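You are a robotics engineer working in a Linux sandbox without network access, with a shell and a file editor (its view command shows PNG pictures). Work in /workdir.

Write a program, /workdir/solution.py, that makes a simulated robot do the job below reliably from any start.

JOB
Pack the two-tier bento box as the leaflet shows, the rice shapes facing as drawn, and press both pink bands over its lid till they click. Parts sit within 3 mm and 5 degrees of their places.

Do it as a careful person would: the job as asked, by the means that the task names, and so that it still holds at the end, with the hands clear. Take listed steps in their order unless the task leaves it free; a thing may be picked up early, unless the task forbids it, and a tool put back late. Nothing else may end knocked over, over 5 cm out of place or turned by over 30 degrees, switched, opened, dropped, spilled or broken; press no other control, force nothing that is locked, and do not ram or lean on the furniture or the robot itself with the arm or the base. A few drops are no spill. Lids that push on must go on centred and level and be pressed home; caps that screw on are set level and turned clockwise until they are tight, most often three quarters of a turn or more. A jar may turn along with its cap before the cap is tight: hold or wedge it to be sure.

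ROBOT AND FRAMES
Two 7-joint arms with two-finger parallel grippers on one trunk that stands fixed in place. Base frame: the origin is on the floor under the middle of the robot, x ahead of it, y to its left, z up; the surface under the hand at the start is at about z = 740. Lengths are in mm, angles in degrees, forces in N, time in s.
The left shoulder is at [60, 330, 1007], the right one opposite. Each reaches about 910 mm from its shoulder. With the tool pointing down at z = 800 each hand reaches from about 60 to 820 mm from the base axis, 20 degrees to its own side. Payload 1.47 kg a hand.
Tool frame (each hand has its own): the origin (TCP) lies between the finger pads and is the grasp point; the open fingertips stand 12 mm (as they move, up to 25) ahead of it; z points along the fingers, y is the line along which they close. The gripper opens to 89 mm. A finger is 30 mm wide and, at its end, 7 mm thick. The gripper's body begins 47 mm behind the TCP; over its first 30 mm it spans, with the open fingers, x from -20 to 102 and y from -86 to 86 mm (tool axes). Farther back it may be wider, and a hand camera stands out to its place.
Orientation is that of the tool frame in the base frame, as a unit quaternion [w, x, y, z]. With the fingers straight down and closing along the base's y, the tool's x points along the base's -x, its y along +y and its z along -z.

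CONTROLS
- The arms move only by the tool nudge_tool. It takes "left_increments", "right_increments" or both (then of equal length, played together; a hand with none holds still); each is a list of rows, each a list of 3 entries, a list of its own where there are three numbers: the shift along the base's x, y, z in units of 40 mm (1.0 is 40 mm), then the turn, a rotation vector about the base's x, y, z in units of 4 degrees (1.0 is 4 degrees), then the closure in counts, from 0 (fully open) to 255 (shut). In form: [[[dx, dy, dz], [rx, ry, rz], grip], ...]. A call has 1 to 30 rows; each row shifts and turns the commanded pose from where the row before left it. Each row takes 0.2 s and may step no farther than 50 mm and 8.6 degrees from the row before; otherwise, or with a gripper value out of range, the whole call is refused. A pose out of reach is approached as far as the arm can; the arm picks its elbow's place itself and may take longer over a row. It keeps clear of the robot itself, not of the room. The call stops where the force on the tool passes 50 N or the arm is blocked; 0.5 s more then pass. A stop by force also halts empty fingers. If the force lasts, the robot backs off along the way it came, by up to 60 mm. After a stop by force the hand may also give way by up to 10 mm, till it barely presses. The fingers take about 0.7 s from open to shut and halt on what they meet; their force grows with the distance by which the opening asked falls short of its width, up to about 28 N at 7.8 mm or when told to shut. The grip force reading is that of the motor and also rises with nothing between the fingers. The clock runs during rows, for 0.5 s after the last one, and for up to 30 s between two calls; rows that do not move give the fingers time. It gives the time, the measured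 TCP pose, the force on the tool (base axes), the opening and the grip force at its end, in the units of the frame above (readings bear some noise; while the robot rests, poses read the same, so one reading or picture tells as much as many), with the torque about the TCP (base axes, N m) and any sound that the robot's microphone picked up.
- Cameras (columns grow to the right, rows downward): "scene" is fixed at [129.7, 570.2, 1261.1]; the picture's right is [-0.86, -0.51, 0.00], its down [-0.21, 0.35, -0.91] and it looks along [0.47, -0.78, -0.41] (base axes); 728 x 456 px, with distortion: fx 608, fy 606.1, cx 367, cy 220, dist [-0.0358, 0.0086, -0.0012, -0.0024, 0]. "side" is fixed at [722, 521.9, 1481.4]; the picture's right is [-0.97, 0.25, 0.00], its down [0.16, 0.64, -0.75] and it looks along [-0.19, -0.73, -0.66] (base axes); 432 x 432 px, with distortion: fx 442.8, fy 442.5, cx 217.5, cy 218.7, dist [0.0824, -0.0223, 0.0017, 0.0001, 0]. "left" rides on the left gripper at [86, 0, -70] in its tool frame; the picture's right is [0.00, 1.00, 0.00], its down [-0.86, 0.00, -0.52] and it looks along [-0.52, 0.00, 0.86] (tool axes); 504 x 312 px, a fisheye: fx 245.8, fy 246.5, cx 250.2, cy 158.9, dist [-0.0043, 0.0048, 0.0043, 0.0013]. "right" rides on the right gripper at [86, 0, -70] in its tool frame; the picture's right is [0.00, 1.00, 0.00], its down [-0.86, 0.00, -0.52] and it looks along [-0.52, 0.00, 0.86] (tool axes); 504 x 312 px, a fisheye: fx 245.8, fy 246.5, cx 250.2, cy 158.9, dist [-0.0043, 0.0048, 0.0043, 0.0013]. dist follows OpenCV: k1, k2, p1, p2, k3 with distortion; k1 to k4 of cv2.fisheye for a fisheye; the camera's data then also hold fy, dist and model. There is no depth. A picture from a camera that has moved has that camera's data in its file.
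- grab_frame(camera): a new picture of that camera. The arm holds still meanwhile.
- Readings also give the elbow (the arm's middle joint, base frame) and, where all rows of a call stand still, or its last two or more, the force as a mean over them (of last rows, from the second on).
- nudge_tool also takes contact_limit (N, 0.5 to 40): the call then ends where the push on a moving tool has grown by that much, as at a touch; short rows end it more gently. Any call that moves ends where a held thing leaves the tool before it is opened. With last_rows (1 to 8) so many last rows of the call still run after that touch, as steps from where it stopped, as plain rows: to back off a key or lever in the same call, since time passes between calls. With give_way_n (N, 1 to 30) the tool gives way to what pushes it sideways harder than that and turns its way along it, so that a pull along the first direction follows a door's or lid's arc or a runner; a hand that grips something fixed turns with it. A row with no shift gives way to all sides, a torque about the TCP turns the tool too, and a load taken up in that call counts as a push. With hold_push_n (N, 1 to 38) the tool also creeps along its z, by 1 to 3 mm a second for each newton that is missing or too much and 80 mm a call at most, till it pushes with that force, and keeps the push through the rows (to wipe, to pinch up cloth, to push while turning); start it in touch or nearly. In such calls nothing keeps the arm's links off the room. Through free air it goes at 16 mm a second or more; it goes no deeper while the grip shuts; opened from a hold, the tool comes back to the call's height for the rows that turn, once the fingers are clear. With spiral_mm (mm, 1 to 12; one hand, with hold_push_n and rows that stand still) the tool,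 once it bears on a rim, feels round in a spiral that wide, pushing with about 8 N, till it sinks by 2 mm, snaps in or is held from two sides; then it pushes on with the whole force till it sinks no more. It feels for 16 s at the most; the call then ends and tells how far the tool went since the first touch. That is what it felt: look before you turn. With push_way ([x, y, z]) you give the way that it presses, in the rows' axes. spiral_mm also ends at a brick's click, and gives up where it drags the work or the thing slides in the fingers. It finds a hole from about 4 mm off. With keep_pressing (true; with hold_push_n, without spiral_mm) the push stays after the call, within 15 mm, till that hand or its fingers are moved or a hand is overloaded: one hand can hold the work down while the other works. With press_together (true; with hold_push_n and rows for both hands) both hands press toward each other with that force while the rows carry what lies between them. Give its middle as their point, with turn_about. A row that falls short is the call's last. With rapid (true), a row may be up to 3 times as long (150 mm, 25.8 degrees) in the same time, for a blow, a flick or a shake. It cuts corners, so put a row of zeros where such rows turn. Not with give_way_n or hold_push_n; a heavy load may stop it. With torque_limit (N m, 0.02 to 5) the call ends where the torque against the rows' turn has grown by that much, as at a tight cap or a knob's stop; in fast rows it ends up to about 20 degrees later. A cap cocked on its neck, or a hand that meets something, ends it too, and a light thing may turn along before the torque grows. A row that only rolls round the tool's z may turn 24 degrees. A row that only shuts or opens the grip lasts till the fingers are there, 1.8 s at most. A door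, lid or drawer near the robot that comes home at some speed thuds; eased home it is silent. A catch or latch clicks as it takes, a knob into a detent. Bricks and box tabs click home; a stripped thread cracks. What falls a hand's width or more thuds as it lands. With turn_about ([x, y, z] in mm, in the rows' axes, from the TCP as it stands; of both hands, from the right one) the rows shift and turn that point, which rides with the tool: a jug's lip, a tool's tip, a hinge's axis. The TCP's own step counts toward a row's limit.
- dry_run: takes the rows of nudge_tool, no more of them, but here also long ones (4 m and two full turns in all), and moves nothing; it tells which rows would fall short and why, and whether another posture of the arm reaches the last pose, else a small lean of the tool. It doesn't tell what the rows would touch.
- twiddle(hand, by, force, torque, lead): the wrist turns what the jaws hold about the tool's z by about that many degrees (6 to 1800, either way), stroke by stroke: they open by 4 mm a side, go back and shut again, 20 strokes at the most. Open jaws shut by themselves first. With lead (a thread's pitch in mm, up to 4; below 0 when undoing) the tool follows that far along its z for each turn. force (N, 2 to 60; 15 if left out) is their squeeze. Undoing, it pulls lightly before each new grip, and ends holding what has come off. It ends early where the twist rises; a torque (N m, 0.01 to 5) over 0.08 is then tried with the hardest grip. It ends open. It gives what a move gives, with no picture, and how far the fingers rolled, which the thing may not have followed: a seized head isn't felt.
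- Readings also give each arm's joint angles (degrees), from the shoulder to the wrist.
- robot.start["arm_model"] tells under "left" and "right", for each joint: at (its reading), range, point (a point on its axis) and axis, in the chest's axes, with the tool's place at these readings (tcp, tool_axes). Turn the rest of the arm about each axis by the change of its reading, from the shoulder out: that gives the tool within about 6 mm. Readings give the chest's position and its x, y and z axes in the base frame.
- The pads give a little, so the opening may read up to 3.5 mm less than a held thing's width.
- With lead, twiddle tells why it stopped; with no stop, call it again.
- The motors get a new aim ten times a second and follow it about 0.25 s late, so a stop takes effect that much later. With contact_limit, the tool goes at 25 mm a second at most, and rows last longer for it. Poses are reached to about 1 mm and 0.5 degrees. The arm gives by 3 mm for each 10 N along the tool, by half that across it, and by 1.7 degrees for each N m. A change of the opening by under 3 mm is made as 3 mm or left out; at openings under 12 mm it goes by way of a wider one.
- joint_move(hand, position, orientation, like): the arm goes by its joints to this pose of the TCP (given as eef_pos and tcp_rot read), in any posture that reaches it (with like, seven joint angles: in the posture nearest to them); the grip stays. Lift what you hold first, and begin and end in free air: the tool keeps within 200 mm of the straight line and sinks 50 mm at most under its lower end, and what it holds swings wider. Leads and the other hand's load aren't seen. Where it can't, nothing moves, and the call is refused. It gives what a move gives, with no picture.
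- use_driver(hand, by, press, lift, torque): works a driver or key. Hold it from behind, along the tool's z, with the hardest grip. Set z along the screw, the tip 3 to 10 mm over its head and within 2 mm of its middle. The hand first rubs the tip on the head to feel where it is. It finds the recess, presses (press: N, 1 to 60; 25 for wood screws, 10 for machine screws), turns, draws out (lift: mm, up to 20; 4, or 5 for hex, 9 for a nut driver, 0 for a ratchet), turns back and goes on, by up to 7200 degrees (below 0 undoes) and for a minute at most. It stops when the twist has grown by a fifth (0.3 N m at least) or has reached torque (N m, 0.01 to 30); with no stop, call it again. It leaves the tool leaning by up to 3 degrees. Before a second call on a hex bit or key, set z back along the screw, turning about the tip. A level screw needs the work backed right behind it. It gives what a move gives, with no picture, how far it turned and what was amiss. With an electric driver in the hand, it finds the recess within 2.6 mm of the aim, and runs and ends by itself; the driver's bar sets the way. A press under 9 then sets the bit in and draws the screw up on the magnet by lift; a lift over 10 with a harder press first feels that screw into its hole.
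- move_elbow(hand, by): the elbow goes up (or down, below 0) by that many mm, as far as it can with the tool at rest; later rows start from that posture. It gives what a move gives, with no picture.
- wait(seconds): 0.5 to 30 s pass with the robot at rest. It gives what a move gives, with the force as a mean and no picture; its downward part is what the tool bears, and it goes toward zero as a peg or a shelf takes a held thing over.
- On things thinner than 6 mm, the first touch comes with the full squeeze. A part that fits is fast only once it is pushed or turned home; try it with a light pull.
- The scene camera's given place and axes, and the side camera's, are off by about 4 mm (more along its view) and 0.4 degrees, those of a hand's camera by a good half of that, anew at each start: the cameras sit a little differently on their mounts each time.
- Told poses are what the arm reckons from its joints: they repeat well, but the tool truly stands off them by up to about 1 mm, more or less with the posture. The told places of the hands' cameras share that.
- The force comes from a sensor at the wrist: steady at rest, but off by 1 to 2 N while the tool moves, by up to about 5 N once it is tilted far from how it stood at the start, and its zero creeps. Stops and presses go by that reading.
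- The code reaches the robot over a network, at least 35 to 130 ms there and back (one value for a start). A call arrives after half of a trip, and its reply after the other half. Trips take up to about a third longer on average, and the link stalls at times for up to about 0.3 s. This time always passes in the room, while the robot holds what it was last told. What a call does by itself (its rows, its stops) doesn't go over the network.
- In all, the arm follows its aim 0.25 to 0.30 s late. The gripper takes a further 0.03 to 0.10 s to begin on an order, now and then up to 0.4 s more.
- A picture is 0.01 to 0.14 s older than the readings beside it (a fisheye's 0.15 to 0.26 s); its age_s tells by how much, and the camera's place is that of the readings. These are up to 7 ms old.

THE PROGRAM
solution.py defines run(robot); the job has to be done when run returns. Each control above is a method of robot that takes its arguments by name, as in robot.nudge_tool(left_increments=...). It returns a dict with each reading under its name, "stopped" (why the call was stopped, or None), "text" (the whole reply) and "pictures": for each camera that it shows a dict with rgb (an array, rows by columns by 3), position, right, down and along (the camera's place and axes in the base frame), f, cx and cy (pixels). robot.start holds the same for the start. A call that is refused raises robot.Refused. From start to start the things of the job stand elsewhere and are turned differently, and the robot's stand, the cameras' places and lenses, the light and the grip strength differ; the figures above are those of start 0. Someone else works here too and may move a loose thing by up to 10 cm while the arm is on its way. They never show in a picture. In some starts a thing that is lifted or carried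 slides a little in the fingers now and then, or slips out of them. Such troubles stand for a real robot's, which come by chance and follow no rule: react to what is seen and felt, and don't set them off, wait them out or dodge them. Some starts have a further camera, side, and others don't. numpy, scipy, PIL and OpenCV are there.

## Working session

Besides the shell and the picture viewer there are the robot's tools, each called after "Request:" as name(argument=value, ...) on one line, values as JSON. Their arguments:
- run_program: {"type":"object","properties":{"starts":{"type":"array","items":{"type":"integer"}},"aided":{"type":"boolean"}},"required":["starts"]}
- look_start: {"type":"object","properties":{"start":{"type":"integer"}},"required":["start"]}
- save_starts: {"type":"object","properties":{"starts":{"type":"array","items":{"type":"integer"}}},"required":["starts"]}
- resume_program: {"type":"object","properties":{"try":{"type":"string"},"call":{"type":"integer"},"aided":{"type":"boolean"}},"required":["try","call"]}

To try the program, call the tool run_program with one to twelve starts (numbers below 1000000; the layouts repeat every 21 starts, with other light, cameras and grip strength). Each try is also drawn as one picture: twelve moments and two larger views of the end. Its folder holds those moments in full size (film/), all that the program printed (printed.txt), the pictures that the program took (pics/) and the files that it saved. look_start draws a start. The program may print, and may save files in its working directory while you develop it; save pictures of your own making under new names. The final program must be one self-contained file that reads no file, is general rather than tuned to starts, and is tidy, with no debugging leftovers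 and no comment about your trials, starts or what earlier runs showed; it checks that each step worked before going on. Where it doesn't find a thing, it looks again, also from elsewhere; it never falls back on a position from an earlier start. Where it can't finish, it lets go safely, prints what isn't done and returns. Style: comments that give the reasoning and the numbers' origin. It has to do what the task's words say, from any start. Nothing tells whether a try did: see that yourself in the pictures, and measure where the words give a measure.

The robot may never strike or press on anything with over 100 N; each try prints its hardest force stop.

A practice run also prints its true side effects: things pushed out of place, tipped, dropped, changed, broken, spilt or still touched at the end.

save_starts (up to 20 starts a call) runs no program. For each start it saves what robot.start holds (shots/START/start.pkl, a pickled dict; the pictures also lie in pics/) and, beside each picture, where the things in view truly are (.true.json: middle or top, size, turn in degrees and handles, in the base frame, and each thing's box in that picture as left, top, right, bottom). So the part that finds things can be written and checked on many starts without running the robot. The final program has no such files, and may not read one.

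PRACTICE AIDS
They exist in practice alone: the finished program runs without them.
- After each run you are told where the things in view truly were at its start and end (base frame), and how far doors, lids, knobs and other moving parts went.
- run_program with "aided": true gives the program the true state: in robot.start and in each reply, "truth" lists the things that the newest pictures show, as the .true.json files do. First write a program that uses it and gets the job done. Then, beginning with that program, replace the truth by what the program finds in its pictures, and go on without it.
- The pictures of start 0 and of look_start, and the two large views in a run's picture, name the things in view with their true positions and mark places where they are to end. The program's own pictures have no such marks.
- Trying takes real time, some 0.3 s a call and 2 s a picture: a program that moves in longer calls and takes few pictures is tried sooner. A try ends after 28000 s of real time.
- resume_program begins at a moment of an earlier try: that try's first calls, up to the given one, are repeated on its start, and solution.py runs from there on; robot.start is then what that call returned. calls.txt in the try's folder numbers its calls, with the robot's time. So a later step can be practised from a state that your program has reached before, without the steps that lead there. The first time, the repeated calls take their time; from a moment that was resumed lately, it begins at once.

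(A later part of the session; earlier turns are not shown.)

```bash
cd /workdir && grep -n "stack" runs/053_start65/log.txt | awk '{t=$1; print}' | sed -E 's/ err.*//' | cut -c1-140 | awk 'NR>10' | head -70
```

```text
79:458s c307 p44   stack  339.5,-40.1,740.0 y-90.2 t0.0 m0.33 e0.55 w0.44 | true [339.0, -39.0, 762.0] y-90.0 t0
82:462s c311 p45   stack  339.3,-39.0,740.0 y-90.2 t0.0 m0.46 e0.58 w0.57 | true [339.0, -39.0, 762.0] y-90.0 t0
85:466s c315 p46   stack  339.4,-39.5,740.0 y-90.1 t0.0 m0.53 e0.74 w0.61 | true [339.0, -39.0, 762.0] y-90.0 t0
92:514s c348 p50   stack  338.6,-38.2,740.0 y-90.2 t0.0 m0.31 e0.51 w0.42 | true [339.0, -39.0, 762.0] y-90.0 t0
97:526s c358 p51   stack  339.4,-39.9,779.0 y-90.3 t0.0 m0.17 e0.34 w0.02 | true [339.0, -39.0, 805.0] y90.0 t0
104:562s c386 p55   stack  339.1,-39.1,779.0 y-90.1 t0.0 m0.17 e0.33 w0.00 | true [339.0, -39.0, 805.0] y90.0 t0
109:577s c397 p56   stack  339.6,-39.8,779.0 y-90.1 t0.0 m0.05 e0.18 w0.04 | true [339.0, -39.0, 805.0] y90.0 t0
116:614s c425 p60   stack  339.1,-39.8,779.0 y-90.0 t0.0 m0.05 e0.19 w0.00 | true [339.0, -39.0, 805.0] y90.0 t0
121:626s c435 p61   stack  338.8,-40.0,779.0 y-90.3 t0.0 m0.33 e0.52 w0.47 | true [339.0, -39.0, 805.0] y90.0 t0
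128:664s c462 p65   stack  339.0,-40.4,779.0 y-90.1 t0.0 m0.34 e0.48 w0.33 | true [339.0, -39.0, 805.0] y90.0 t0
132:677s c473 p66   stack  339.2,-39.8,779.0 y-90.5 t0.0 m0.31 e0.47 w0.40 | true [339.0, -39.0, 804.0] y90.0 t0
139:728s c506 p70   stack  338.9,-40.1,779.0 y-90.3 t0.0 m0.33 e0.49 w0.34 | true [339.0, -39.0, 804.0] y90.0 t0
143:741s c516 p71   stack  339.1,-39.4,779.0 y-90.4 t0.0 m0.37 e0.49 w0.47 | true [339.0, -39.0, 804.0] y90.0 t0
159:833s c575 p78   stack  339.3,-39.4,779.0 y-90.6 t0.0 m0.25 e0.41 w0.40 | true [339.0, -39.0, 804.0] y90.0 t0
163:847s c587 p79   stack  339.9,-37.0,779.0 y-90.4 t0.0 m0.36 e0.49 w0.38 | true [340.0, -35.0, 808.0] y90.0 t2
164:852s c591 p80   stack  341.3,-37.6,779.0 y-90.4 t0.0 m0.33 e0.51 w0.30 | true [340.0, -35.0, 808.0] y90.0 t2
165:869s c607 p85   stack MOVED 339.8,-36.8,779.0 y-90.5 t0.0 m0.17 e0.35 w0.34 | true [340.0, -35.0, 808.0] y90.0 t2
167:869s c607 p85   stack  339.9,-37.0,779.0 y-90.4 t0.0 m0.36 e0.49 w0.38 | true [340.0, -35.0, 808.0] y90.0 t2
171:882s c618 p86   stack  340.7,-36.9,779.0 y-90.4 t0.0 m0.40 e0.52 w0.35 | true [340.0, -35.0, 808.0] y90.0 t2
172:887s c622 p87   stack  340.3,-37.2,779.0 y-90.5 t0.0 m0.46 e0.58 w0.54 | true [340.0, -35.0, 808.0] y90.0 t2
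174:887s c622 p87   stack  340.7,-36.9,779.0 y-90.4 t0.0 m0.40 e0.52 w0.35 | true [340.0, -35.0, 808.0] y90.0 t2
175:887s c622 p87   stack  340.3,-37.2,779.0 y-90.5 t0.0 m0.46 e0.58 w0.54 | true [340.0, -35.0, 808.0] y90.0 t2
182:925s c648 p91   stack  339.6,-36.8,779.0 y-90.4 t0.0 m0.25 e0.41 w0.34 | true [340.0, -35.0, 808.0] y90.0 t2
187:948s c670 p96   stack MOVED 340.7,-34.9,779.0 y-90.2 t0.0 m0.18 e0.35 w0.35 | true [340.0, -34.0, 808.0] y90.0 t2
188:965s c685 p101   stack MOVED 339.6,-35.6,779.0 y-90.3 t0.0 m0.23 e0.39 w0.36 | true [340.0, -34.0, 808.0] y90.0 t2
189:969s c688 p102   stack  340.4,-36.6,779.0 y-90.6 t0.0 m0.42 e0.56 w0.33 | true [340.0, -34.0, 808.0] y90.0 t2
191:969s c688 p102   stack  340.9,-36.2,779.0 y-90.5 t0.0 m0.43 e0.53 w0.41 | true [340.0, -34.0, 808.0] y90.0 t2
192:981s c701 p106   stack MOVED 340.3,-36.3,779.0 y-90.6 t0.0 m0.19 e0.36 w0.36 | true [340.0, -34.0, 808.0] y90.0 t2
193:981s c701 p106   stack  340.4,-36.6,779.0 y-90.6 t0.0 m0.33 e0.46 w0.33 | true [340.0, -34.0, 808.0] y90.0 t2
197:996s c713 p107   stack  339.8,-35.9,779.0 y-90.3 t0.0 m0.60 e0.67 w0.50 | true [340.0, -34.0, 808.0] y90.0 t2
199:996s c713 p107   stack  339.8,-35.9,779.0 y-90.3 t0.0 m0.59 e0.67 w0.48 | true [340.0, -34.0, 808.0] y90.0 t2
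200:1004s c718 p108   stack  339.8,-36.6,779.0 y-90.4 t0.0 m0.32 e0.50 w0.42 | true [340.0, -34.0, 808.0] y90.0 t2
201:1030s c739 p113   stack MOVED 340.5,-36.4,779.0 y-90.4 t0.0 m0.21 e0.35 w0.34 | true [340.0, -34.0, 808.0] y90.0 t2
208:1066s c763 p117   stack  340.3,-35.6,779.0 y-90.2 t0.0 m0.24 e0.41 w0.39 | true [340.0, -34.0, 808.0] y90.0 t2
213:1083s c774 p118   stack  341.0,-35.7,779.0 y-90.7 t0.0 m0.32 e0.49 w0.39 | true [340.0, -34.0, 808.0] y90.0 t2
214:1087s c777 p119   stack  338.5,-35.0,779.0 y-89.7 t0.0 m0.25 e0.41 w0.21 | true [340.0, -34.0, 808.0] y90.0 t2
221:1125s c802 p123   stack  340.6,-35.7,779.0 y-90.4 t0.0 m0.32 e0.51 w0.37 | true [340.0, -34.0, 808.0] y90.0 t2
226:1137s c812 p124   stack  338.9,-36.6,779.0 y-90.2 t0.0 m0.33 e0.53 w0.19 | true [340.0, -35.0, 808.0] y90.0 t2
227:1150s c819 p125   stack  339.1,-36.7,779.0 y-90.3 t0.0 m0.33 e0.53 w0.24 | true [340.0, -35.0, 808.0] y90.0 t2
242:1229s c874 p132   stack  339.0,-35.6,779.0 y-89.5 t0.0 m0.14 e0.43 w0.24 | true [340.0, -35.0, 808.0] y90.0 t2
246:1253s c896 p137   stack MOVED 340.1,-36.3,779.0 y-91.1 t0.0 m0.21 e0.36 w0.31 | true [339.0, -35.0, 808.0] y89.0 t2
261:1381s c981 p150   stack MOVED 339.8,-36.2,779.0 y-91.2 t0.0 m0.15 e0.34 w0.32 | true [339.0, -35.0, 808.0] y89.0 t2
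262:1387s c985 p151   stack  338.6,-36.1,779.0 y-91.0 t0.0 m0.19 e0.45 w0.26 | true [339.0, -35.0, 808.0] y89.0 t2
266:1399s c995 p152   stack  338.9,-36.6,779.0 y-90.5 t0.0 m0.18 e0.46 w0.22 | true [340.0, -35.0, 808.0] y89.0 t2
269:1415s c1011 p157   stack MOVED 340.8,-36.6,779.0 y-90.6 t0.0 m0.14 e0.29 w0.27 | true [340.0, -35.0, 808.0] y89.0 t2
270:1419s c1014 p158   stack  339.6,-37.7,779.0 y-90.8 t0.0 m0.31 e0.51 w0.43 | true [340.0, -35.0, 808.0] y89.0 t2
272:1430s c1026 p162   stack MOVED 339.7,-36.0,779.0 y-90.8 t0.0 m0.24 e0.41 w0.28 | true [340.0, -35.0, 808.0] y89.0 t2
273:1430s c1026 p162   stack  339.6,-37.7,779.0 y-90.8 t0.0 m0.31 e0.52 w0.43 | true [340.0, -35.0, 808.0] y89.0 t2
276:1435s c1029 p163   stack  340.8,-37.8,779.0 y-91.0 t0.0 m0.26 e0.42 w0.33 | true [340.0, -35.0, 808.0] y89.0 t2
277:1439s c1032 p164   stack  339.4,-37.6,779.0 y-90.8 t0.0 m0.34 e0.54 w0.39 | true [340.0, -35.0, 808.0] y89.0 t2
278:1460s c1049 p169   stack MOVED 340.7,-36.6,779.0 y-90.6 t0.0 m0.00 e0.12 w0.11 | true [340.0, -35.0, 808.0] y89.0 t2
280:1460s c1049 p169   stack  340.8,-37.8,779.0 y-91.0 t0.0 m0.28 e0.46 w0.33 | true [340.0, -35.0, 808.0] y89.0 t2
284:1472s c1060 p170   stack  338.3,-37.4,779.0 y-90.5 t0.0 m0.20 e0.47 w0.39 | true [339.0, -35.0, 808.0] y90.0 t2
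285:1490s c1077 p175   stack MOVED 338.6,-35.9,779.0 y-90.4 t0.0 m0.26 e0.38 w0.36 | true [339.0, -35.0, 808.0] y90.0 t2
286:1510s c1095 p180   stack MOVED 339.4,-36.8,779.0 y-90.5 t0.0 m0.04 e0.14 w0.09 | true [339.0, -35.0, 808.0] y90.0 t2
288:1510s c1095 p180   stack  338.3,-37.4,779.0 y-90.5 t0.0 m0.21 e0.49 w0.43 | true [339.0, -35.0, 808.0] y90.0 t2
289:1526s c1110 p184   stack MOVED 339.5,-36.9,779.0 y-90.5 t0.0 m0.04 e0.14 w0.10 | true [339.0, -35.0, 808.0] y90.0 t2
290:1526s c1110 p184   stack  340.6,-37.3,779.0 y-90.8 t0.0 m0.34 e0.51 w0.34 | true [339.0, -35.0, 808.0] y90.0 t2
294:1543s c1122 p185   stack  338.4,-36.6,779.0 y-90.3 t0.0 m0.49 e0.71 w0.46 | true [339.0, -35.0, 808.0] y90.0 t2
295:1551s c1127 p186   stack  338.6,-37.3,779.0 y-90.4 t0.0 m0.22 e0.48 w0.41 | true [339.0, -35.0, 808.0] y90.0 t2
296:1576s c1147 p191   stack MOVED 339.6,-36.9,779.0 y-90.4 t0.0 m0.04 e0.14 w0.09 | true [339.0, -35.0, 808.0] y90.0 t2
298:1576s c1147 p191   stack  338.4,-36.6,779.0 y-90.3 t0.0 m0.49 e0.71 w0.46 | true [339.0, -35.0, 808.0] y90.0 t2
299:1576s c1147 p191   stack  338.6,-37.3,779.0 y-90.4 t0.0 m0.22 e0.48 w0.41 | true [339.0, -35.0, 808.0] y90.0 t2
300:1576s c1147 p191   stack  341.2,-37.2,779.0 y-90.9 t0.0 m0.35 e0.51 w0.33 | true [339.0, -35.0, 808.0] y90.0 t2
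304:1593s c1159 p192   stack  338.5,-36.6,779.0 y-90.5 t0.0 m0.47 e0.67 w0.43 | true [339.0, -35.0, 808.0] y90.0 t2
305:1614s c1176 p197   stack MOVED 340.4,-35.7,779.0 y-90.3 t0.0 m0.16 e0.29 w0.29 | true [339.0, -35.0, 808.0] y90.0 t2
306:1623s c1180 p198   stack  340.6,-37.3,779.0 y-90.9 t0.0 m0.46 e0.64 w0.36 | true [339.0, -35.0, 808.0] y90.0 t2
308:1623s c1180 p198   stack  338.5,-36.6,779.0 y-90.5 t0.0 m0.48 e0.67 w0.43 | true [339.0, -35.0, 808.0] y90.0 t2
309:1638s c1194 p202   stack MOVED 339.6,-36.8,779.0 y-90.5 t0.0 m0.04 e0.14 w0.09 | true [339.0, -35.0, 808.0] y90.0 t2
310:1638s c1194 p202   stack  340.7,-37.4,779.0 y-90.9 t0.0 m0.35 e0.52 w0.35 | true [339.0, -35.0, 808.0] y90.0 t2
```

```bash
cd /workdir && sed -n 140,168p runs/053_start65/log.txt | cut -c1-260; cat src/f_grasps.py
```

```text
728s c506 p70   load 23.2 0.1 | true [353.0, 18.0, 858.0] y-122.0 t1 err [-0.5  0.1 -0.1]
733s c509 p70   release 317.1,17.3,790.2 y-105.4 t0.1 [-0.4 -1.1  0. ] 0.1
736s c511 p70   weak 14 14.7 0.1
741s c516 p71   stack  339.1,-39.4,779.0 y-90.4 t0.0 m0.37 e0.49 w0.47 | true [339.0, -39.0, 804.0] y90.0 t0 err [ 0.1 -0.4  0.5] dy-0.4
741s c516 p71   RESULT cup [0.2 0. ] -0.1,0.2,0.0 y0.0 t0.0 m0.24 e0.42 w0.33 true [1.2 0.1] y-213.0 t0 z789.0
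741s c516 p71 == meatball (-56.7, 21.5, 11.5)
749s c523 p73  locate meatball 836.2,-342.5,740.0 y0.0 t0.0 m0.44 | true [837.0, -343.0, 753.0] y-27.0 t76 err [-0.8  0.5 -0.3]
749s c523 p73  ASIDE meatball
749s c523 p73  take right 827.5,-347.6,772.7 y-150.0 t24.0 [38.  26.4 23.9 34. ]
768s c529 p74   hover 835.9,-342.4,740.0 y-0.0 t0.0 m0.27 e0.38 w0.31 | true [837.0, -343.0, 753.0] y-27.0 t76 err [-1.1  0.6 -0.3]
770s c531 p74   grip 26.5 5.0 [-0.7  0.4  0.3]
789s c540 p74   drift [ 32.6   6.6 -32.4   1.2 -10.1  -6.6   7.9] elbow 56 gap 44 off 0.5
793s c543 p74   load 26.5 5.1 
796s c544 p74   release 380.0,-258.1,740.6 y59.9 t0.1 [0.4 0.2 0.7] 5.3
798s c546 p74   weak 34 33.6 0.0
809s c555 p76  locate meatball 381.0,-257.7,740.0 y59.9 t0.0 m0.59 | true [380.0, -257.0, 753.0] y32.0 t76 err [ 1.  -0.7 -0.3]
809s c555 p76  take right 381.0,-257.7,781.5 y134.9 t0.0 [38.  24.4 21.6 24.8]
815s c561 p77   hover 381.0,-257.8,739.9 y59.9 t0.0 m0.53 e0.63 w0.52 | true [380.0, -257.0, 753.0] y32.0 t76 err [ 1.  -0.8 -0.4]
817s c563 p77   grip 23.9 4.7 [-0.4  0.2  0.2]
833s c575 p78   stack  339.3,-39.4,779.0 y-90.6 t0.0 m0.25 e0.41 w0.40 | true [339.0, -39.0, 804.0] y90.0 t0 err [ 0.3 -0.4  0.5] dy-0.6
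833s c575 p78   load 23.9 4.6 | true [325.0, 17.0, 860.0] y76.0 t77 err [ 0.6 -0.1  0.4]
838s c578 p78   release 360.9,17.4,793.8 y104.5 t0.2 [-0.2 -0.1 -0.2] 4.7
843s c582 p78   weak 27.2 26.9 0.1
847s c587 p79   stack  339.9,-37.0,779.0 y-90.4 t0.0 m0.36 e0.49 w0.38 | true [340.0, -35.0, 808.0] y90.0 t2 err [-0.1 -2.  -3.5] dy-0.4
852s c591 p80   stack  341.3,-37.6,779.0 y-90.4 t0.0 m0.33 e0.51 w0.30 | true [340.0, -35.0, 808.0] y90.0 t2 err [ 1.3 -2.6 -3.5] dy-0.4
869s c607 p85   stack MOVED 339.8,-36.8,779.0 y-90.5 t0.0 m0.17 e0.35 w0.34 | true [340.0, -35.0, 808.0] y90.0 t2 err [-0.2 -1.8 -3.5] dy-0.5
869s c607 p85   RESULT meatball [2.3 0. ] 2.3,0.5,0.0 y-0.0 t0.0 mo0.23 true [4.5 2. ] y-13.0 t72 z792.0
869s c607 p85   stack  339.9,-37.0,779.0 y-90.4 t0.0 m0.36 e0.49 w0.38 | true [340.0, -35.0, 808.0] y90.0 t2 err [-0.2 -2.  -3.5] dy-0.4
869s c607 p85   RESULT cup [1.3 0. ] 1.1,0.6,0.0 y-0.0 t0.0 m0.27 e0.38 w0.32 true [2.8 1.1] y-251.0 t2 z793.0


# --------------------------------------------------------------------------------------- grasps

# Openings: on the way in, where the pads touch, as asked for to hold, and to let go. Hard parts
# get the full grip. Food gives by 1 to 2 N a millimetre and dents from 7 N on, so it is squeezed
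# by 2 to 3 mm.
Jaws = namedtuple('Jaws', 'wide width grip loose')
# pose: the tool in the thing's frame. packs: whether the thing can be put in its place with it.
Grasp = namedtuple('Grasp', 'pose jaws cost packs')
# The hand stands this far off before it takes a thing and after it has let go.
HOVER = 55.0
# The fingers point down by at least this much: leaning by over 63 degrees, the wrist is among the parts.
STEEPEST = -.45


def grasps(tip, ways, jaws, leans, packs=True, eases=((0, 0),), cost=0.0):
    """Grasps with the fingertips at a point of the thing. Way 0 closes along its y. The hand may
    lean about the closing line, a lean over 0 raising the camera. An ease moves the tips aside
    and up."""
    return [Grasp(shift(*tip) @ turn(z=way) @ shift(z=up) @ turn(y=lean) @ DOWN @ shift(aside, 0, -tip_ahead(jaws.width)),
                  jaws, cost + (lean / 30) ** 2 + abs(aside) / 7 + up / 4, packs)
            for way in ways for lean in leans for aside, up in eases]


def fetching(tip, ways, jaws, ups=(0, 4, 8), cost=0.0):
    """Grasps for getting a thing out of a tight or far place, onto the open table."""
    return grasps(tip, ways, jaws, (0, -15, 15, -24, 24, -33, 33, -45, 45, 57), False,
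                  list(itertools.product((0, -6, 6), ups)), cost)


def laid(side, lying):
    """Grasps that were given for a thing on its side, in the thing's own frame."""
    return [grasp._replace(pose=inverse(side) @ grasp.pose, packs=False) for grasp in lying]


def round_grasps(kind, level, jaws, ups):
    """Fetching grasps for a round part: as it stands, with the tips at a level, and as it lies,
    with the tips 6 mm under its axis."""
    side, = SHAPES[kind].sides
    lying = fetching(carry(side, (level + 4) * UP) - 6 * UP, (90, 270), jaws, (0, 2), cost=1)
    return fetching(level * UP, (0,), jaws, ups) + laid(side, lying)


def rice_grasps(kind):
    """A rice shape is packed with the pads at its front and back. Its sides are nowhere so
    slanted that the pads would slip, so it can be fetched any way round."""
    shape, result = SHAPES[kind], []
    for way in range(0, shape.repeat, 15):
        points = carry(turn(z=-way), shape.corners)
        low, high = points[:, 1].min(), points[:, 1].max()
        # Along the pads, the contacts are where the two outermost parts face each other.
        ends = [points[np.abs(points[:, 1] - end) < .3, 0].mean() for end in (low, high)]
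        tip = carry(turn(z=way), np.array([np.mean(ends), (low + high) / 2, 10]))
        jaws = Jaws(*high - low + np.array([13, 0, -2.2, 6.4]))
        result += fetching(tip, (way,), jaws, cost=abs(ends[0] - ends[1]) / 15)
        if way == 0:
            result += grasps(tip, (0, 180), jaws, (0, -15, 15))
    return result


def lying_grasps(kind):
    """Grasps from above for a slice that lies where the hand cannot lean: by its flat faces, and
    by its widest part if it is a rice shape."""
    shape, result = SHAPES[kind], []
    for side, way in itertools.product(shape.sides, (0, 90) if shape.repeat else (0,)):
        points = carry(turn(z=-way) @ side, shape.corners)
        low, high = points[:, 1].min(), points[:, 1].max()
        level = min(points[np.abs(points[:, 1] - end) < .3, 2].mean() for end in (low, high))
        tip = carry(turn(z=way), np.array([points[:, 0].mean(), (low + high) / 2, level - 4]))
        jaws = Jaws(*high - low + np.array([13, 0, -2.2, 6.4]))
        result += laid(side, fetching(tip, (way, way + 180), jaws, (0, 3) if way else (0, 5, 10), cost=2))
    return result


def upturned(kind, standing):
    """A part's fetching grasps, for when it is upside down."""
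    return laid(SHAPES[kind].upside_down, [grasp for grasp in standing if not grasp.packs])


def wall_grasps(rim):
    """The box or the tier is pinched by the middle of a wall, 15 mm deep."""
    jaws, leans = Jaws(22, 4, 0, 14), (0, -15, 15, -25, 25)
    return (grasps((0, 46, rim - 15), (0, 180), jaws, leans)
            + grasps((85, 0, rim - 15), (90, 270), jaws, leans, cost=.5))


def flat_grasps(level, way, jaws, leans):
    """Grasps of a divider that lies flat, with the fingers' lower corners so far from its foot."""
    corners = [carry(turn(z=way) @ turn(y=lean), np.array([15.5, 0, 0])) for lean in leans]
    return [grasp for lean, corner in zip(leans, corners)
            for grasp in laid(FLAT, grasps((level, 0, -2) - corner, (way,), jaws, (lean,)))]


def ball_grasps(chord, width):
    """Only when a ball is held above its middle do the fingers fit into the tier."""
    return (grasps((0, 0, 16.5), (0,), Jaws(38, width - 2, chord, chord + 3.2), (0,))
            + fetching((0, 0, 8), (0,), Jaws(38, width, width - 2.5, 34), (0, 2)))


GRASPS = {
    'box': wall_grasps(45),
    'tier': wall_grasps(51),
    'lid': grasps((0, 0, 25), (90,), Jaws(66, 48, 0, 58), (0, -15, 15, -25, 25, -35, 35))
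    + grasps((0, 0, 25), (0,), Jaws(32, 14, 0, 24), (0, -15, 15, -25, 25)),
    # The tips must not stand out under the band's 8 mm bar, or they would land on the lid. One
    # that lies is taken by a leg, so far from the bar that the leaning finger passes over it.
    'band': grasps((0, 0, 95), (90,), Jaws(40, 22, 0, 28), (0,))
    + fetching((0, 0, 90), (90,), Jaws(40, 22, 0, 32), (0,))
    + [grasp for y in (-51, 51)
       for grasp in laid(FLAT, grasps((56, y, 3), (0, 180), Jaws(24, 4, 0, 16), (0, 20, -33, 33, 42)))],
    # A divider that lies flat is taken by its ends, with the fingers' corners down on the table,
    # and stood up by leaning the hand over. Taken by its long edges, it can only be laid elsewhere.
    'divider': grasps((0, 0, 22), (90,), Jaws(17, 4, 0, 12), (0, -15, 15, -25, 25, -45, 45), eases=((0, 0), (0, 3)))
    + flat_grasps(25, 0, Jaws(OPEN, 87, 0, OPEN), (52, 56))
    + flat_grasps(16.5, 90, Jaws(45, 33, 0, 42), (0, 20, 45)),
    'heart': rice_grasps('heart'),
    'triangle': rice_grasps('triangle'),
    # There is no room for fingers beside a cup in the tier, so it is packed from within: the
    # leaning fingers dip one corner in and spread.
    'cup': grasps((0, 0, 14), (0,), Jaws(14, 21.5, 24, 14), (36, 49), eases=((15, 0),), cost=-3)
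    + round_grasps('cup', 11, Jaws(52, 39, 37.5, 47), (0, 3)),
    'roll': grasps((0, 0, 19.5), (0,), Jaws(47, 35.3, 33, 37.5), (0,))
    + round_grasps('roll', 11, Jaws(47, 35.3, 33, 42), (0, 4, 8)),
    'pot': grasps((0, 0, 21), (0,), Jaws(42, 29.4, 27.5, 32), (0,))
    + round_grasps('pot', 16, Jaws(42, 29.4, 27.5, 36), (0, 4)),
    'fish cake': grasps((0, 0, 13), (0,), Jaws(46, 33.8, 31, 36), (0,))
    + round_grasps('fish cake', 8, Jaws(46, 33.8, 31, 41), (0, 3, 6)),
    'tomato': ball_grasps(21, 25.8),
    'meatball': ball_grasps(21.6, 26.4),
}
GRASPS.update({kind: GRASPS[kind] + upturned(kind, GRASPS[kind]) + lying_grasps(kind) for kind in SLICES})
GRASPS['cup'] += upturned('cup', fetching(11.5 * UP, (90, 270), Jaws(52, 34.5, 32.5, 46), (0,)))
GRASPS['pot'] += upturned('pot', fetching(18 * UP, (90, 270), Jaws(42, 26, 22.5, 36), (0, 4)))

# What the leaflet shows, in its order. Places are in the holder's frame: x along it to the
# right, y to the back. The tier's compartments are too narrow for the fingers' outer bosses, so
# some food is let go from a small drop, or tilted with its inner edge down and the hand leaning
# away from the wall. A tilted part slides inward as it rights itself, so it is let go farther out.
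# A cup follows the leaning fingers a little as they leave it.
Step = namedtuple('Step', 'kind holder place drop tilt aside', defaults=(1.0, 0, (0, 0)))
STEPS = [
    Step('divider', 'box', (-28.3, 0, 4), 0), Step('divider', 'box', (28.3, 0, 4), 0),
    Step('heart', 'box', (-57, 0, 4)), Step('triangle', 'box', (0, 0, 4)), Step('heart', 'box', (57, 0, 4)),
    Step('tier', 'box', (0, 0, 39), 0),
    Step('divider', 'tier', (-28.3, 0, 10), 0), Step('divider', 'tier', (28.3, 0, 10), 0),
    Step('cup', 'tier', (-57, 21.5, 10), aside=(-.7, .5)), Step('cup', 'tier', (-57, -21.5, 10), aside=(-.7, -.5)),
    Step('meatball', 'tier', (-56.7, 21.5, 11.5), 3.5), Step('tomato', 'tier', (-56.7, -21.5, 11.5), 3.5),
    Step('roll', 'tier', (0, 21.5, 10), 7.5), Step('roll', 'tier', (0, -21.5, 10), 7.5),
    Step('fish cake', 'tier', (57, -21, 10), 1, 20, (0, -2.7)), Step('pot', 'tier', (57, 21, 10), 3.5, 13, (0, .8)),
    Step('lid', 'tier', (0, 0, 45), 0),
    Step('band', 'lid', (-55.3, 0, -74), 0), Step('band', 'lid', (55.3, 0, -74), 0),
]
CUP_OF = {step: STEPS[i - 2] for i, step in enumerate(STEPS) if step.kind in BALLS}
# Points on top of the hard parts at which the fingertips feel whether they are down.
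FEEL = {'divider': [(0, -18, 33), (0, 18, 33)], 'tier': [(-72, -46, 51), (72, 46, 51)],
        'lid': [(-68, -32, 15), (68, 32, 15)], 'band': [(0, 0, 100)]}
# Ways of setting the shut fingertips on a point; only for want of room do they stand aside.
TOUCHES = [touch for aside in (0, -7, 7) for touch in
           grasps((0, 0, 0), range(0, 360, 90), Jaws(0, 0, 0, 0), (0,), eases=((aside, 0),), cost=abs(aside))]
# A ball would roll under them, so its top is wedged between the two, one behind the other along x.
WEDGES = [wedge for gap in (18, 15, 12) for wedge in
          grasps((0, 0, (13 ** 2 - gap ** 2 / 4) ** .5 - 13), (90, 270), Jaws(*[gap] * 4), (0,), cost=-gap / 5)]


def releases(step):
    """The poses, in the holder's frame, at which a step's part may be let go."""
    x, y, z = step.place
    shape = SHAPES[step.kind]
    inner_edge = (x, y - np.sign(y) * shape.radius, z)
    pose = about(inner_edge, turn(x=np.sign(y) * step.tilt)) @ shift(x, y, z)
    pose = shift(*step.aside, step.drop) @ pose
    return [pose @ turn(z=yaw) for yaw in range(0, 360, shape.repeat or (180 if step.tilt else 90))]


def difficulty(hand, tool, opening, closed, thing, tight):
    """What speaks against a hand coming in to a pose and closing there. The boxes round the hand are a little
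    generous, so a gap of just under nothing may do, but under the tight one it costs much."""
    if tool[2, 2] > STEEPEST:
        return np.inf
    gap = 8.0
    for by, width in (0, opening), (0, closed), (12, opening), (30, opening), (HOVER, opening):
        gap = min(gap, hand.gap(backed_off(tool, by), width, thing, gap))
        if gap < -.7:
            return np.inf
    hemmed = all(any(hand.gap(shift(*by * way) @ backed_off(tool, HOVER), opening, thing, 8) < 8 for by in (35, 70))
                 for way in (UP, -tool[:3, 2]))
    low = hand.posture(tool)
    high = low and hand.posture(backed_off(tool, HOVER), low[0])
    cost = (8 - gap) / 4 + 3 * max(tight - gap, 0) + 3 * hemmed + tilt_of(tool @ DOWN) / 40
    return low[1] + cost if high else np.inf


class Carry:
    """How a hand takes a thing and where it lets it go. held: the thing in the tool's frame.
    choice: which of the goals it goes to. goal: the thing's pose on release, which may differ from
    that by a symmetry. If it is packed: the step, and release, the goal in the holder's frame."""

    def __init__(self, hand, thing, jaws, held=None, choice=None, goal=None):
        self.hand, self.thing, self.jaws, self.held, self.choice, self.goal = hand, thing, jaws, held, choice, goal
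        self.step = self.release = None
        # Where the thing came from, and how often it was offered to its place.
        self.origin, self.offers = None, 0


def plan_carry(hands, thing, goals, packing):
    """The easiest Carry to one of the goals, or None. hands and goals come with a cost each. A
    grip like one that has failed before costs more. For what has fallen into a tight place,
    the jaws may come in with only 2.5 mm to spare on each side."""
    best, lowest = None, np.inf
    usable = [grasp for grasp in GRASPS[thing.kind] if grasp.packs == packing or not (packing or thing.kind in FOOD)]
    usable += [grasp._replace(jaws=grasp.jaws._replace(wide=grasp.jaws.width + 5), cost=grasp.cost + 4)
               for grasp in usable if thing.fallen and grasp.jaws.wide > grasp.jaws.width]
    ups, extras = np.array([goal[2] for goal, _ in goals]), np.array([extra for _, extra in goals], float)
    for grasp, (hand, cost) in itertools.product(sorted(usable, key=lambda grasp: grasp.cost), hands):
        cost, choices = cost + grasp.cost, np.flatnonzero(ups @ grasp.pose[:, 2] < STEEPEST)
        if cost + extras[choices].min(initial=np.inf) + 1 >= lowest:
            continue
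        helds = [inverse(symmetry @ grasp.pose) for symmetry in thing.shape.symmetries]
        takes = [difficulty(hand, thing.pose @ inverse(held), *grasp.jaws[:2], thing, 2)
                 + 2 * sum(tried.hand is hand and np.abs(tried.held - held)[:3, :3].max() < .3 for tried in thing.tried)
                 for held in helds]
        cost, held, widest = cost + min(takes), helds[np.argmin(takes)], max(grasp.jaws.grip, grasp.jaws.loose)
        for choice in choices:
            tool, total = goals[choice][0] @ grasp.pose, cost + extras[choice]
            if total + tilt_of(tool @ DOWN) / 40 < lowest:
                total += difficulty(hand, tool, widest, grasp.jaws.width, thing, 0 if packing else 2)
                if total < lowest:
                    best, lowest = Carry(hand, thing, grasp.jaws, held, choice, tool @ held), total
    return best
```

```bash
cd /workdir && cat src/e_arm.py
```

```text
# ----------------------------------------------------------------------------------------- arms
# Links and joint ranges as robot.start['arm_model'] gives them. The left arm counts every other
# joint the other way round. The ranges keep 10 degrees in hand for corrections. The shoulder is
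# not turned backward, toward the trunk, and the wrist is not bent backward, since joint_move will
# not take a load through the straight wrist.

SHOULDER = {'left': np.array([60., 330, 1007]), 'right': np.array([60., -330, 1007])}
SENSE = {'left': np.array([-1., 1, -1, 1, -1, 1, -1]), 'right': np.ones(7)}
UPPER_ARM, FOREARM, WRIST = np.array([52.5, 0, 293]), np.array([-77.5, 0, 342.5]), np.array([-76, 0, 246.8])
LOWEST = np.array([-100, -106, -165, 7, -165, 3, -165])
HIGHEST = np.array([100, 108, 165, 171, 165, 168, 165])
HALF_TURN = np.diag([-1., -1, 1])
# Balls of these radii cover the arm as the other hand's camera shows it. Six lie along the forearm,
# which bulges outward toward the wrist. Three cover the elbow's housing, which stands out by 108 mm;
# their centres are in the forearm's frame. The last three are the hand's, in the tool frame.
RADII = np.array([80, 80, 80, 72, 68, 68, 58, 58, 58, 70, 85, 70])
BULGES = (0, 0, 8, 16, 24, 24)
HOUSING_BALLS = np.array([(0, -70, 0), (-39, -70, 35), (-77.5, -70, 70)])
HAND_BALLS = np.array([(0, 0, -170), (30, 0, -90), (0, 0, -30)])
# A resting hand is out of the other's way and clear of everything.
REST = {'left': shift(320, 380, 1000) @ turn(z=270) @ DOWN, 'right': shift(320, -300, 1000) @ turn(z=270) @ DOWN}


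def round_z(angles):
    c, s, o = np.cos(angles), np.sin(angles), np.zeros_like(angles)
    return np.stack([c, -s, o, s, c, o, o, o, o + 1], -1).reshape(-1, 3, 3)


def round_y(angles):
    c, s, o = np.cos(angles), np.sin(angles), np.zeros_like(angles)
    return np.stack([c, o, s, o, o + 1, o, -s, o, c], -1).reshape(-1, 3, 3)


def forward(side, joints):
    """For rows of joint angles: the tool's poses, and the centres of balls that cover the arm."""
    q = np.radians(np.atleast_2d(joints) * SENSE[side]).T
    upper = round_z(q[0]) @ round_y(q[1]) @ round_z(q[2])
    fore = upper @ round_y(q[3])
    flange = fore @ round_z(q[4]) @ round_y(q[5])
    outward = -SENSE[side][0] * flange[:, :, 1]
    elbow = SHOULDER[side] + upper @ UPPER_ARM
    wrist = elbow + fore @ FOREARM
    tools = np.tile(np.eye(4), (len(wrist), 1, 1))
    tools[:, :3, :3], tools[:, :3, 3] = flange @ round_z(q[6]) @ HALF_TURN, wrist + flange @ WRIST
    balls = [elbow + (wrist - elbow) * k / 5 + bulge * outward for k, bulge in enumerate(BULGES)]
    balls += [elbow + fore @ centre for centre in HOUSING_BALLS * (1, SENSE[side][0], 1)]
    return tools, np.stack(balls + [tools[:, :3] @ (*centre, 1) for centre in HAND_BALLS], 1)


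def postures(side, tool):
    """Joint angles that reach a pose, and how awkward each set is. With the last joint chosen,
    the wrist's place is known and the other six follow in closed form."""
    q7 = np.radians(np.tile(np.arange(-165, 165.1, 1.5), 2))
    flange = tool[:3, :3] @ HALF_TURN @ round_z(-q7)
    reach = tool[:3, 3] - flange @ WRIST - SHOULDER[side]
    a, b = np.linalg.norm(UPPER_ARM), np.linalg.norm(FOREARM)
    bend = ((reach ** 2).sum(1) - a * a - b * b) / (2 * a * b)
    q4 = np.arctan2(*UPPER_ARM[::2]) - np.arctan2(*FOREARM[::2]) + np.arccos(np.clip(bend, -1, 1))
    in_fore, in_flange = round_y(-q4) @ UPPER_ARM + FOREARM, np.einsum('nji,nj->ni', flange, reach)
    pitch = in_fore[:, 2] / np.hypot(in_flange[:, 0], in_flange[:, 2])
    q6 = np.arctan2(-in_flange[:, 0], in_flange[:, 2])
    q6 += np.repeat([1, -1], len(q7) // 2) * np.arccos(np.clip(pitch, -1, 1))
    rolled = flange @ round_y(-q6)
    across = np.einsum('nji,nj->ni', rolled, reach) * np.sign(in_fore[:, :1])
    q5 = np.arctan2(-across[:, 1], across[:, 0])
    upper = rolled @ round_z(-q5) @ round_y(-q4)
    ahead = np.where((upper[:, :2, 2] * reach[:, :2]).sum(1) >= 0, 1, -1)
    q1, q3 = np.arctan2(*(ahead * upper[:, 1::-1, 2].T)), np.arctan2(ahead * upper[:, 2, 1], -ahead * upper[:, 2, 0])
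    joints = np.degrees([q1, ahead * np.arccos(np.clip(upper[:, 2, 2], -1, 1)), q3, q4, q5, q6, q7]).T
    joints[:, 5] = wrap(joints[:, 5] - 45) + 45
    spare = np.minimum(joints - LOWEST, HIGHEST - joints).min(1)
    # Left to itself the arm carries its elbow high over the line from shoulder to wrist. A
    # nearly straight arm is soft and slow to follow.
    elbow = upper @ UPPER_ARM
    level = unit(np.cross(reach, UP))
    aside, over = np.abs((elbow * level).sum(1)), (elbow * unit(np.cross(level, reach))).sum(1)
    awkward = (aside + .5 * (298 - elbow[:, 2]) + 4 * np.maximum(20 - spare, 0) + 1500 * np.maximum(bend - .8, 0))
    good = (np.abs(bend) < .97) & (np.abs(pitch) < 1.0005) & (spare >= 0) & (over > .6 * aside)
    return joints[good] * SENSE[side], awkward[good] / 100


# Counts of the gripper and the openings that they give.
COUNTS = ((252, 0), (230, 7.9), (200, 18.7), (170, 30), (150, 36.7), (130, 43.9), (100, 54), (50, 72), (0, 88.8))
OPEN = 88.8
# Free travel keeps this far from everything.
MARGIN = 14.0
# Lengths of rows. What slips out flies on at the hand's speed, so a load only goes 60 mm a second.
BRISK, LADEN = 25.0, 12.0
# A load stays 100 mm behind the table's front edge where it can, so that it would not roll off.
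FRONT = 320.0


def backed_off(tool, by):
    """The tool drawn back as steeply as it can without its pads touching what is between them."""
    return shift(*by * unit(UP - tool[:3, 1] * tool[2, 1])) @ tool


class Hand:
    def __init__(self, side, robot, world):
        self.side, self.robot, self.world = side, robot, world
        self.other = None
        self.read(robot.start)
        # The pose and the grip that the arm was last told.
        self.aim, self.grip = self.tool, 0
        self.mount, self.white = MOUNT, np.ones(3)
        # The thing in the jaws, its pose in the tool frame, and the opening at which it was gripped.
        self.load = self.held = self.gripped = None
        # Whether it is held from within, and whether a catch was heard since it was gripped.
        self.spreads = self.clicked = False
        self.lens = robot.start['pictures'][side]
        # Postures to which joint_move found no way.
        self.refused = np.zeros((0, 7))
        self.settle()

    def read(self, reply):
        w, *xyz = reply[f'{self.side}_tcp_rot']
        self.tool = shift(*reply[f'{self.side}_eef_pos'])
        self.tool[:3, :3] = Rotation.from_quat([*xyz, w]).as_matrix()
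        self.joints = np.array(reply[f'{self.side}_joint angles'], float)
        self.opening, self.squeeze = reply[f'{self.side}_grip_width'], reply[f'{self.side}_grasp_force']
        self.force = np.array(reply[f'{self.side}_wrist_force'], float)

    def call(self, control, **arguments):
        try:
            reply = getattr(self.robot, control)(**arguments)
        except self.robot.Refused as refusal:
            raise Setback(f'{control} was refused: {refusal}') from refusal
        self.read(reply)
        self.other.read(reply)
        self.clicked |= any(sound in str(reply.get('heard')) for sound in ('snap', 'click'))
        if self.load:
            self.load.pose = self.tool @ self.held
            if 'left the tool' in (reply['stopped'] or ''):
                self.load.traces.insert(0, self.load.pose)
        return reply

    def nudge(self, steps, **options):
        """Plays (shift, rotation vector) pairs as rows. Returns why it stopped short, if it did."""
        rows = [[(way / 40).tolist(), (spin / 4).tolist(), self.grip] for way, spin in steps]
        return self.call('nudge_tool', **{f'{self.side}_increments': rows}, **options)['stopped']

    def open(self, width):
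        counts, widths = zip(*COUNTS)
        grip = round(np.interp(width, widths, counts)) if width else 255
        if grip != self.grip:
            self.grip = grip
            self.nudge(np.zeros((1, 2, 3)))

    def move(self, goal, step, **options):
        """Goes straight to a pose in rows of so many mm. Returns why it stopped short, if it did.
        Rows add up on the pose last told, so that is what they are reckoned from."""
        start, way, spin = self.aim, (goal - self.aim)[:3, 3], rotation_between(self.aim, goal)
        rows = int(max(np.linalg.norm(way) / step, np.linalg.norm(spin) / 5)) + 1
        self.aim = goal
        for done in range(0, rows, 30):
            stopped = self.nudge([(way / rows, spin / rows)] * min(30, rows - done), **options)
            if stopped:
                part = (self.tool - start)[:3, 3] @ way / max(way @ way, 1e-9)
                self.aim = about(start[:3, 3], turn(*spin * np.clip(part, 0, 1))) @ start
                self.aim = shift(*way * part) @ self.aim if "row's line" in stopped else self.tool
                return stopped
        return None

    def go(self, goal, step=None):
        """A straight move that has to arrive."""
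        stopped = self.move(goal, step or (LADEN if self.load else BRISK))
        if stopped or distance(self.tool, goal) > 6:
            raise Setback(f'the {self.side} hand did not get there ({stopped})')

    def frame(self):
        """A picture is up to 0.26 s older than its readings, so the arm rests first."""
        self.call('wait', seconds=.5)
        frame = self.robot.grab_frame(camera=self.side)['pictures'][self.side]
        return dict(frame, tool=self.tool, opening=self.opening)

    def look(self):
        return Picture(self.frame(), self.mount, self.white)

    def set_jaws(self, width):
        """Sets the empty jaws, after backing off from anything that they might close or open on."""
        widths, tools = np.linspace(self.opening, width, 6), [self.aim]
        tools += itertools.takewhile(self.is_near, [backed_off(self.aim, by) for by in (15, 30, 45)])
        best = max(tools, key=lambda tool: min(self.gap(tool, opening, limit=6) for opening in widths))
        if best is not self.aim:
            self.go(best)
        self.open(width)

    def shut(self, width):
        """The gripper may begin half a second late."""
        self.open(width)
        self.call('wait', seconds=.5)

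    def grasp(self, thing, jaws, held):
        self.shut(jaws.grip)
        # Spreading fingers feel nothing.
        spreads = self.spreads = jaws.grip > jaws.width
        for tighter in (.7, 1.4):
            if spreads or self.squeeze > 1.2:
                break
            # The gripper makes no change of under 3 mm. A ball that is held above its middle
            # would pop out of a tighter grip, so it is taken a little lower instead.
            self.open(jaws.grip + 4)
            if thing.kind in BALLS:
                self.go(backed_off(self.aim, -1))
            self.shut(jaws.grip - tighter * (thing.kind not in BALLS))
        if abs(self.opening - jaws.width) > min(4.5, jaws.width / 2) or (self.squeeze < .3 and not spreads):
            self.open(jaws.wide)
            raise Setback(f'the jaws missed the {thing.kind}')
        # The pads centre the thing and turn it square to them; along them it stays where it stood.
        x, _, z = carry(inverse(self.tool), thing.middle) - carry(held, thing.shape.middle)
        self.load, self.held, thing.traces = thing, shift(x, 0, z) @ held, [thing.pose]
        self.gripped, self.clicked = self.opening, False

    def lost_load(self):
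        """Without a hard part the jaws shut. Without food they close a little and stop squeezing.
        Spreading fingers tell nothing, so there the robot's own notice has to do."""
        if self.spreads:
            return len(self.load.traces) > 1
        closed_by = self.gripped - self.opening
        return closed_by > min(6, self.gripped / 2) or closed_by > .4 and self.squeeze < .5

    def release(self, width):
        """The gripper may leave out a change of under 3 mm, and would then keep its hold."""
        self.load = None
        self.shut(width)
        if abs(self.opening - self.gripped) < 1.2:
            self.shut(self.opening + 3.3)

    def press(self):
        """Presses down by about 3 N more with each step until something clicks, eases off again
        and returns whether it did. Under load the arm sags outward by a third of the way that it
        is told down, so each step makes up for that and steers back over the spot."""
        start, spot, self.clicked = self.aim, self.tool[:2, 3], False
        inward = unit(SHOULDER[self.side][:2] - spot)
        for _ in range(20):
            way = np.r_[.8 * inward + .6 * (spot - self.tool[:2, 3]) + .1 * self.force[:2], -2.5]
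            self.aim = shift(*way) @ self.aim
            self.nudge([(way, np.zeros(3))])
            # Catches take up to about 35 N.
            if self.clicked or self.force[2] > 41:
                break
        self.move(start, 5)
        return self.clicked

    def settle(self):
        """Notes where the arm stands, for the other one to keep clear of."""
        self.idle = forward(self.side, self.joints)[1][0]

    def park(self):
        if distance(self.tool, REST[self.side]) > 5:
            self.travel(REST[self.side])
            self.settle()

    def arm_gap(self, balls):
        """For each row of balls, how far the forearm stays from the room and the things, and all
        from the other arm."""
        apart = np.linalg.norm(balls[:, :, None] - self.other.idle, axis=-1) - RADII - RADII[:, None] - 10
        forearm = balls[:, :-3]
        gaps, lowest = self.world.room_gap(forearm), forearm[..., 2].min(initial=np.inf) - RADII[0]
        for thing in self.world.things[1:]:
            _, low, high = thing.skin
            if high[2] > lowest - 30 and thing is not self.load:
                gaps = np.minimum(gaps, np.linalg.norm(forearm - np.clip(forearm, low, high), axis=-1))
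        return np.minimum((gaps - RADII[:-3]).min(1), apart.min((1, 2)))

    def gap(self, tool, opening=None, ignore=None, limit=MARGIN):
        """How far the hand, with what it holds, stays from everything at a pose."""
        boxes = hand_boxes(round(self.opening if opening is None else opening, 1))
        gap = self.world.gap(tool, boxes, (ignore, self.load), limit)
        if self.load and ignore is not self.load:
            gap = min(gap, self.world.gap(tool @ self.held, self.load.shape.bounds, (self.load,), limit))
        return gap

    def shunned(self, joints):
        return (np.abs(joints[:, None] - self.refused).max(2) < 10).any(1)

    def posture(self, tool, like=None):
        """The best joint angles for a pose and their cost, or None. If angles to be like are
        given, that counts for more than ease."""
        joints, cost = postures(self.side, tool)
        if len(joints):
            change = np.abs(joints - (self.joints if like is None else like)).max(1)
            cost = cost + change / (300 if like is None else 15)
            gaps = self.arm_gap(forward(self.side, joints)[1])
            cost = np.where((gaps > 5) & ~self.shunned(joints), cost + np.maximum(30 - gaps, 0) / 15, np.inf)
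            if cost.min() < np.inf:
                return joints[cost.argmin()], cost.min()
        return None

    def is_near(self, tool):
        """Whether the arm gets to a pose in much the posture that it has, with room to spare."""
        joints, _ = postures(self.side, tool)
        now, then = forward(self.side, self.joints)[1], forward(self.side, joints)[1]
        # With the upper arm upright, its joints' angles say little; the elbow's place stands for them.
        alike = (np.abs(joints - self.joints)[:, 3:].max(1) < 25) & (np.linalg.norm(then - now, axis=2)[:, 0] < 130)
        return alike.any() and np.median(self.arm_gap(then[alike])) > min(self.arm_gap(now)[0] - 3, 5)

    def waypoints(self, start, end):
        """Cuts a move of the joints into pieces so short that the arm can take no other way."""
        longest = np.array([45, 45, 45, 45, 60, 60, 150]) * (.6 if self.load else 1)
        return np.linspace(start, end, int(max(np.abs(end - start) / longest)) + 2)[1:]

    def way_is_clear(self, start, end, margin, slack):
        """Checks a straight way between two postures. slack: (place, gap) pairs of the journey's
        ends, which may lie closer to things than the margin."""
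        if self.shunned(self.waypoints(start, end)).any():
            return False
        rough = forward(self.side, np.linspace(start, end, 9))[0]
        swept = np.abs(np.diff(rough[:, :3] @ (110, 80, 0, 1), axis=0)).sum() + np.abs(end - start).max()
        tools, balls = forward(self.side, np.linspace(start, end, int(swept / 16) + 3))
        # An arm that starts too near to something may leave, but not come nearer.
        gaps = self.arm_gap(balls)
        if gaps.min() < min(gaps[0] - 3, 0):
            return False
        for tool in tools:
            need = min([margin] + [gap - 1.5 + .15 * np.linalg.norm(tool[:2, 3] - place) for place, gap in slack])
            if self.gap(tool) < need - .01:
                return False
        return True

    def detours(self, start, end):
        """Postures to both sides of the straight way between two, at their height and a little over it."""
        between = np.linspace(start, end, 4)
        tools, found = forward(self.side, between)[0], []
        line = np.linspace(tools[0, :3, 3], tools[-1, :3, 3], 4)
        line[:, 2], across = line[:, 2].max(), unit(np.cross(line[-1] - line[0], UP))
        ways = (0, 20), (0, 70), (-100, 5), (100, 5), (-190, 15), (190, 15)
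        for i, (aside, up) in itertools.product(range(4), ways):
            via = shift(*line[i] + aside * across + up * UP - tools[i, :3, 3]) @ tools[i]
            found.append(via[0, 3] > FRONT and self.gap(via) >= MARGIN and self.posture(via, between[i]))
        return [posture[0] for posture in found if posture]

    def route(self, goal, like=None, margin=MARGIN):
        """Postures that lead to a pose, or None. joint_move heeds no obstacle, so each leg is checked
        here; legs are only checked once they are part of the shortest way that is left."""
        last = self.posture(goal, like)
        if last is None:
            return None
        nodes = [self.joints, last[0]]
        for tool, joints in ((self.tool, self.joints), (goal, last[0])):
            # Ways out: up, back, from under the sill, and to the open air where the wrist can turn over.
            level, aloft = turn(z=yaw_of(tool @ DOWN)) @ DOWN, np.array([450, SHOULDER[self.side][1] * .4, 1020])
            ways = ((0, 0, 60), -90 * tool[:3, 2], (-30, 30, 150), (0, 70, 5), (0, 150, 20), (0, 90, 70),
                    aloft - tool[:3, 3])
            vias = [shift(*way) @ tool for way in ways]
            vias += [shift(*tool[:2, 3] * .85, 1000) @ level, shift(*aloft) @ level]
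            nodes += [found[0] for found in (self.posture(via, joints) for via in vias) if found]
        if self.load:
            nodes += self.detours(*nodes[:2])
        nodes = np.array(nodes)
        slack = [(tool[:2, 3], self.gap(tool)) for tool in (self.tool, goal)]
        cost = (np.abs(nodes[:, None] - nodes) * (1, 1, 1, 1, .6, .6, .4)).max(2) + 15
        if self.load:
            # What falls from high up turns over or rolls far, so a load goes round things rather than over.
            heights = forward(self.side, nodes)[0][:, 2, 3]
            cost += 3 * np.maximum(heights - heights[:2].max() - 15, 0)
        clear = set()
        while True:
            before = dijkstra(cost, indices=0, return_predecessors=True)[1]
            if before[1] < 0:
                return None
            path = [1]
            while path[0]:
                path.insert(0, before[path[0]])
            for leg in zip(path, path[1:]):
                if leg not in clear and not self.way_is_clear(*nodes[list(leg)], margin, slack):
                    cost[leg] = np.inf
                    break
                clear.add(leg)
            else:
                return list(nodes[path])

    def travel(self, goal, then=None):
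        """Goes to a pose by the joints, and by another way if joint_move refuses one. It arrives
        in a posture that also suits the pose to which it will then move straight."""
        found = None if then is None else self.posture(then)
        like = found and found[0]
        for _ in range(4):
            path = self.route(goal, like) or self.route(goal, like, MARGIN / 3)
            if not path:
                break
            if all(self.swing(joints, goal if np.array_equal(joints, path[-1]) else forward(self.side, joints)[0][0])
                   for leg in zip(path, path[1:]) for joints in self.waypoints(*leg)):
                return
        raise Setback(f'the {self.side} arm has no free way')

    def glide(self, joints):
        """Takes the tool, in slow rows, along the way that it would go by the joints."""
        tools = forward(self.side, np.linspace(self.joints, joints, 9))[0]
        rows = int(8 * max(max(distance(a, b) / LADEN, np.linalg.norm(rotation_between(a, b)) / 6)
                           for a, b in zip(tools, tools[1:]))) + 1
        tools = [self.aim, *forward(self.side, np.linspace(self.joints, joints, rows + 1)[1:])[0]]
        steps = [((b - a)[:3, 3], rotation_between(a, b)) for a, b in zip(tools, tools[1:])]
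        for done in range(0, rows, 30):
            if stopped := self.nudge(steps[done:done + 30]):
                raise Setback(f'the {self.side} arm stopped on its way ({stopped})')
        self.aim = tools[-1]

    def swing(self, joints, tool):
        """Returns whether joint_move took the order. It is too quick for a load, so then it only
        sets the elbow right."""
        if self.load:
            self.glide(joints)
        x, y, z, w = Rotation.from_matrix(tool[:3, :3]).as_quat().tolist()
        try:
            stopped = self.call('joint_move', hand=self.side, position=tool[:3, 3].tolist(),
                                orientation=[w, x, y, z], like=joints.tolist())['stopped']
        except Setback:
            self.refused = np.vstack([self.refused, joints])
            return False
        self.aim = self.tool if stopped else tool
        if stopped:
            raise Setback(f'the {self.side} arm stopped on its way ({stopped})')
        return True
```

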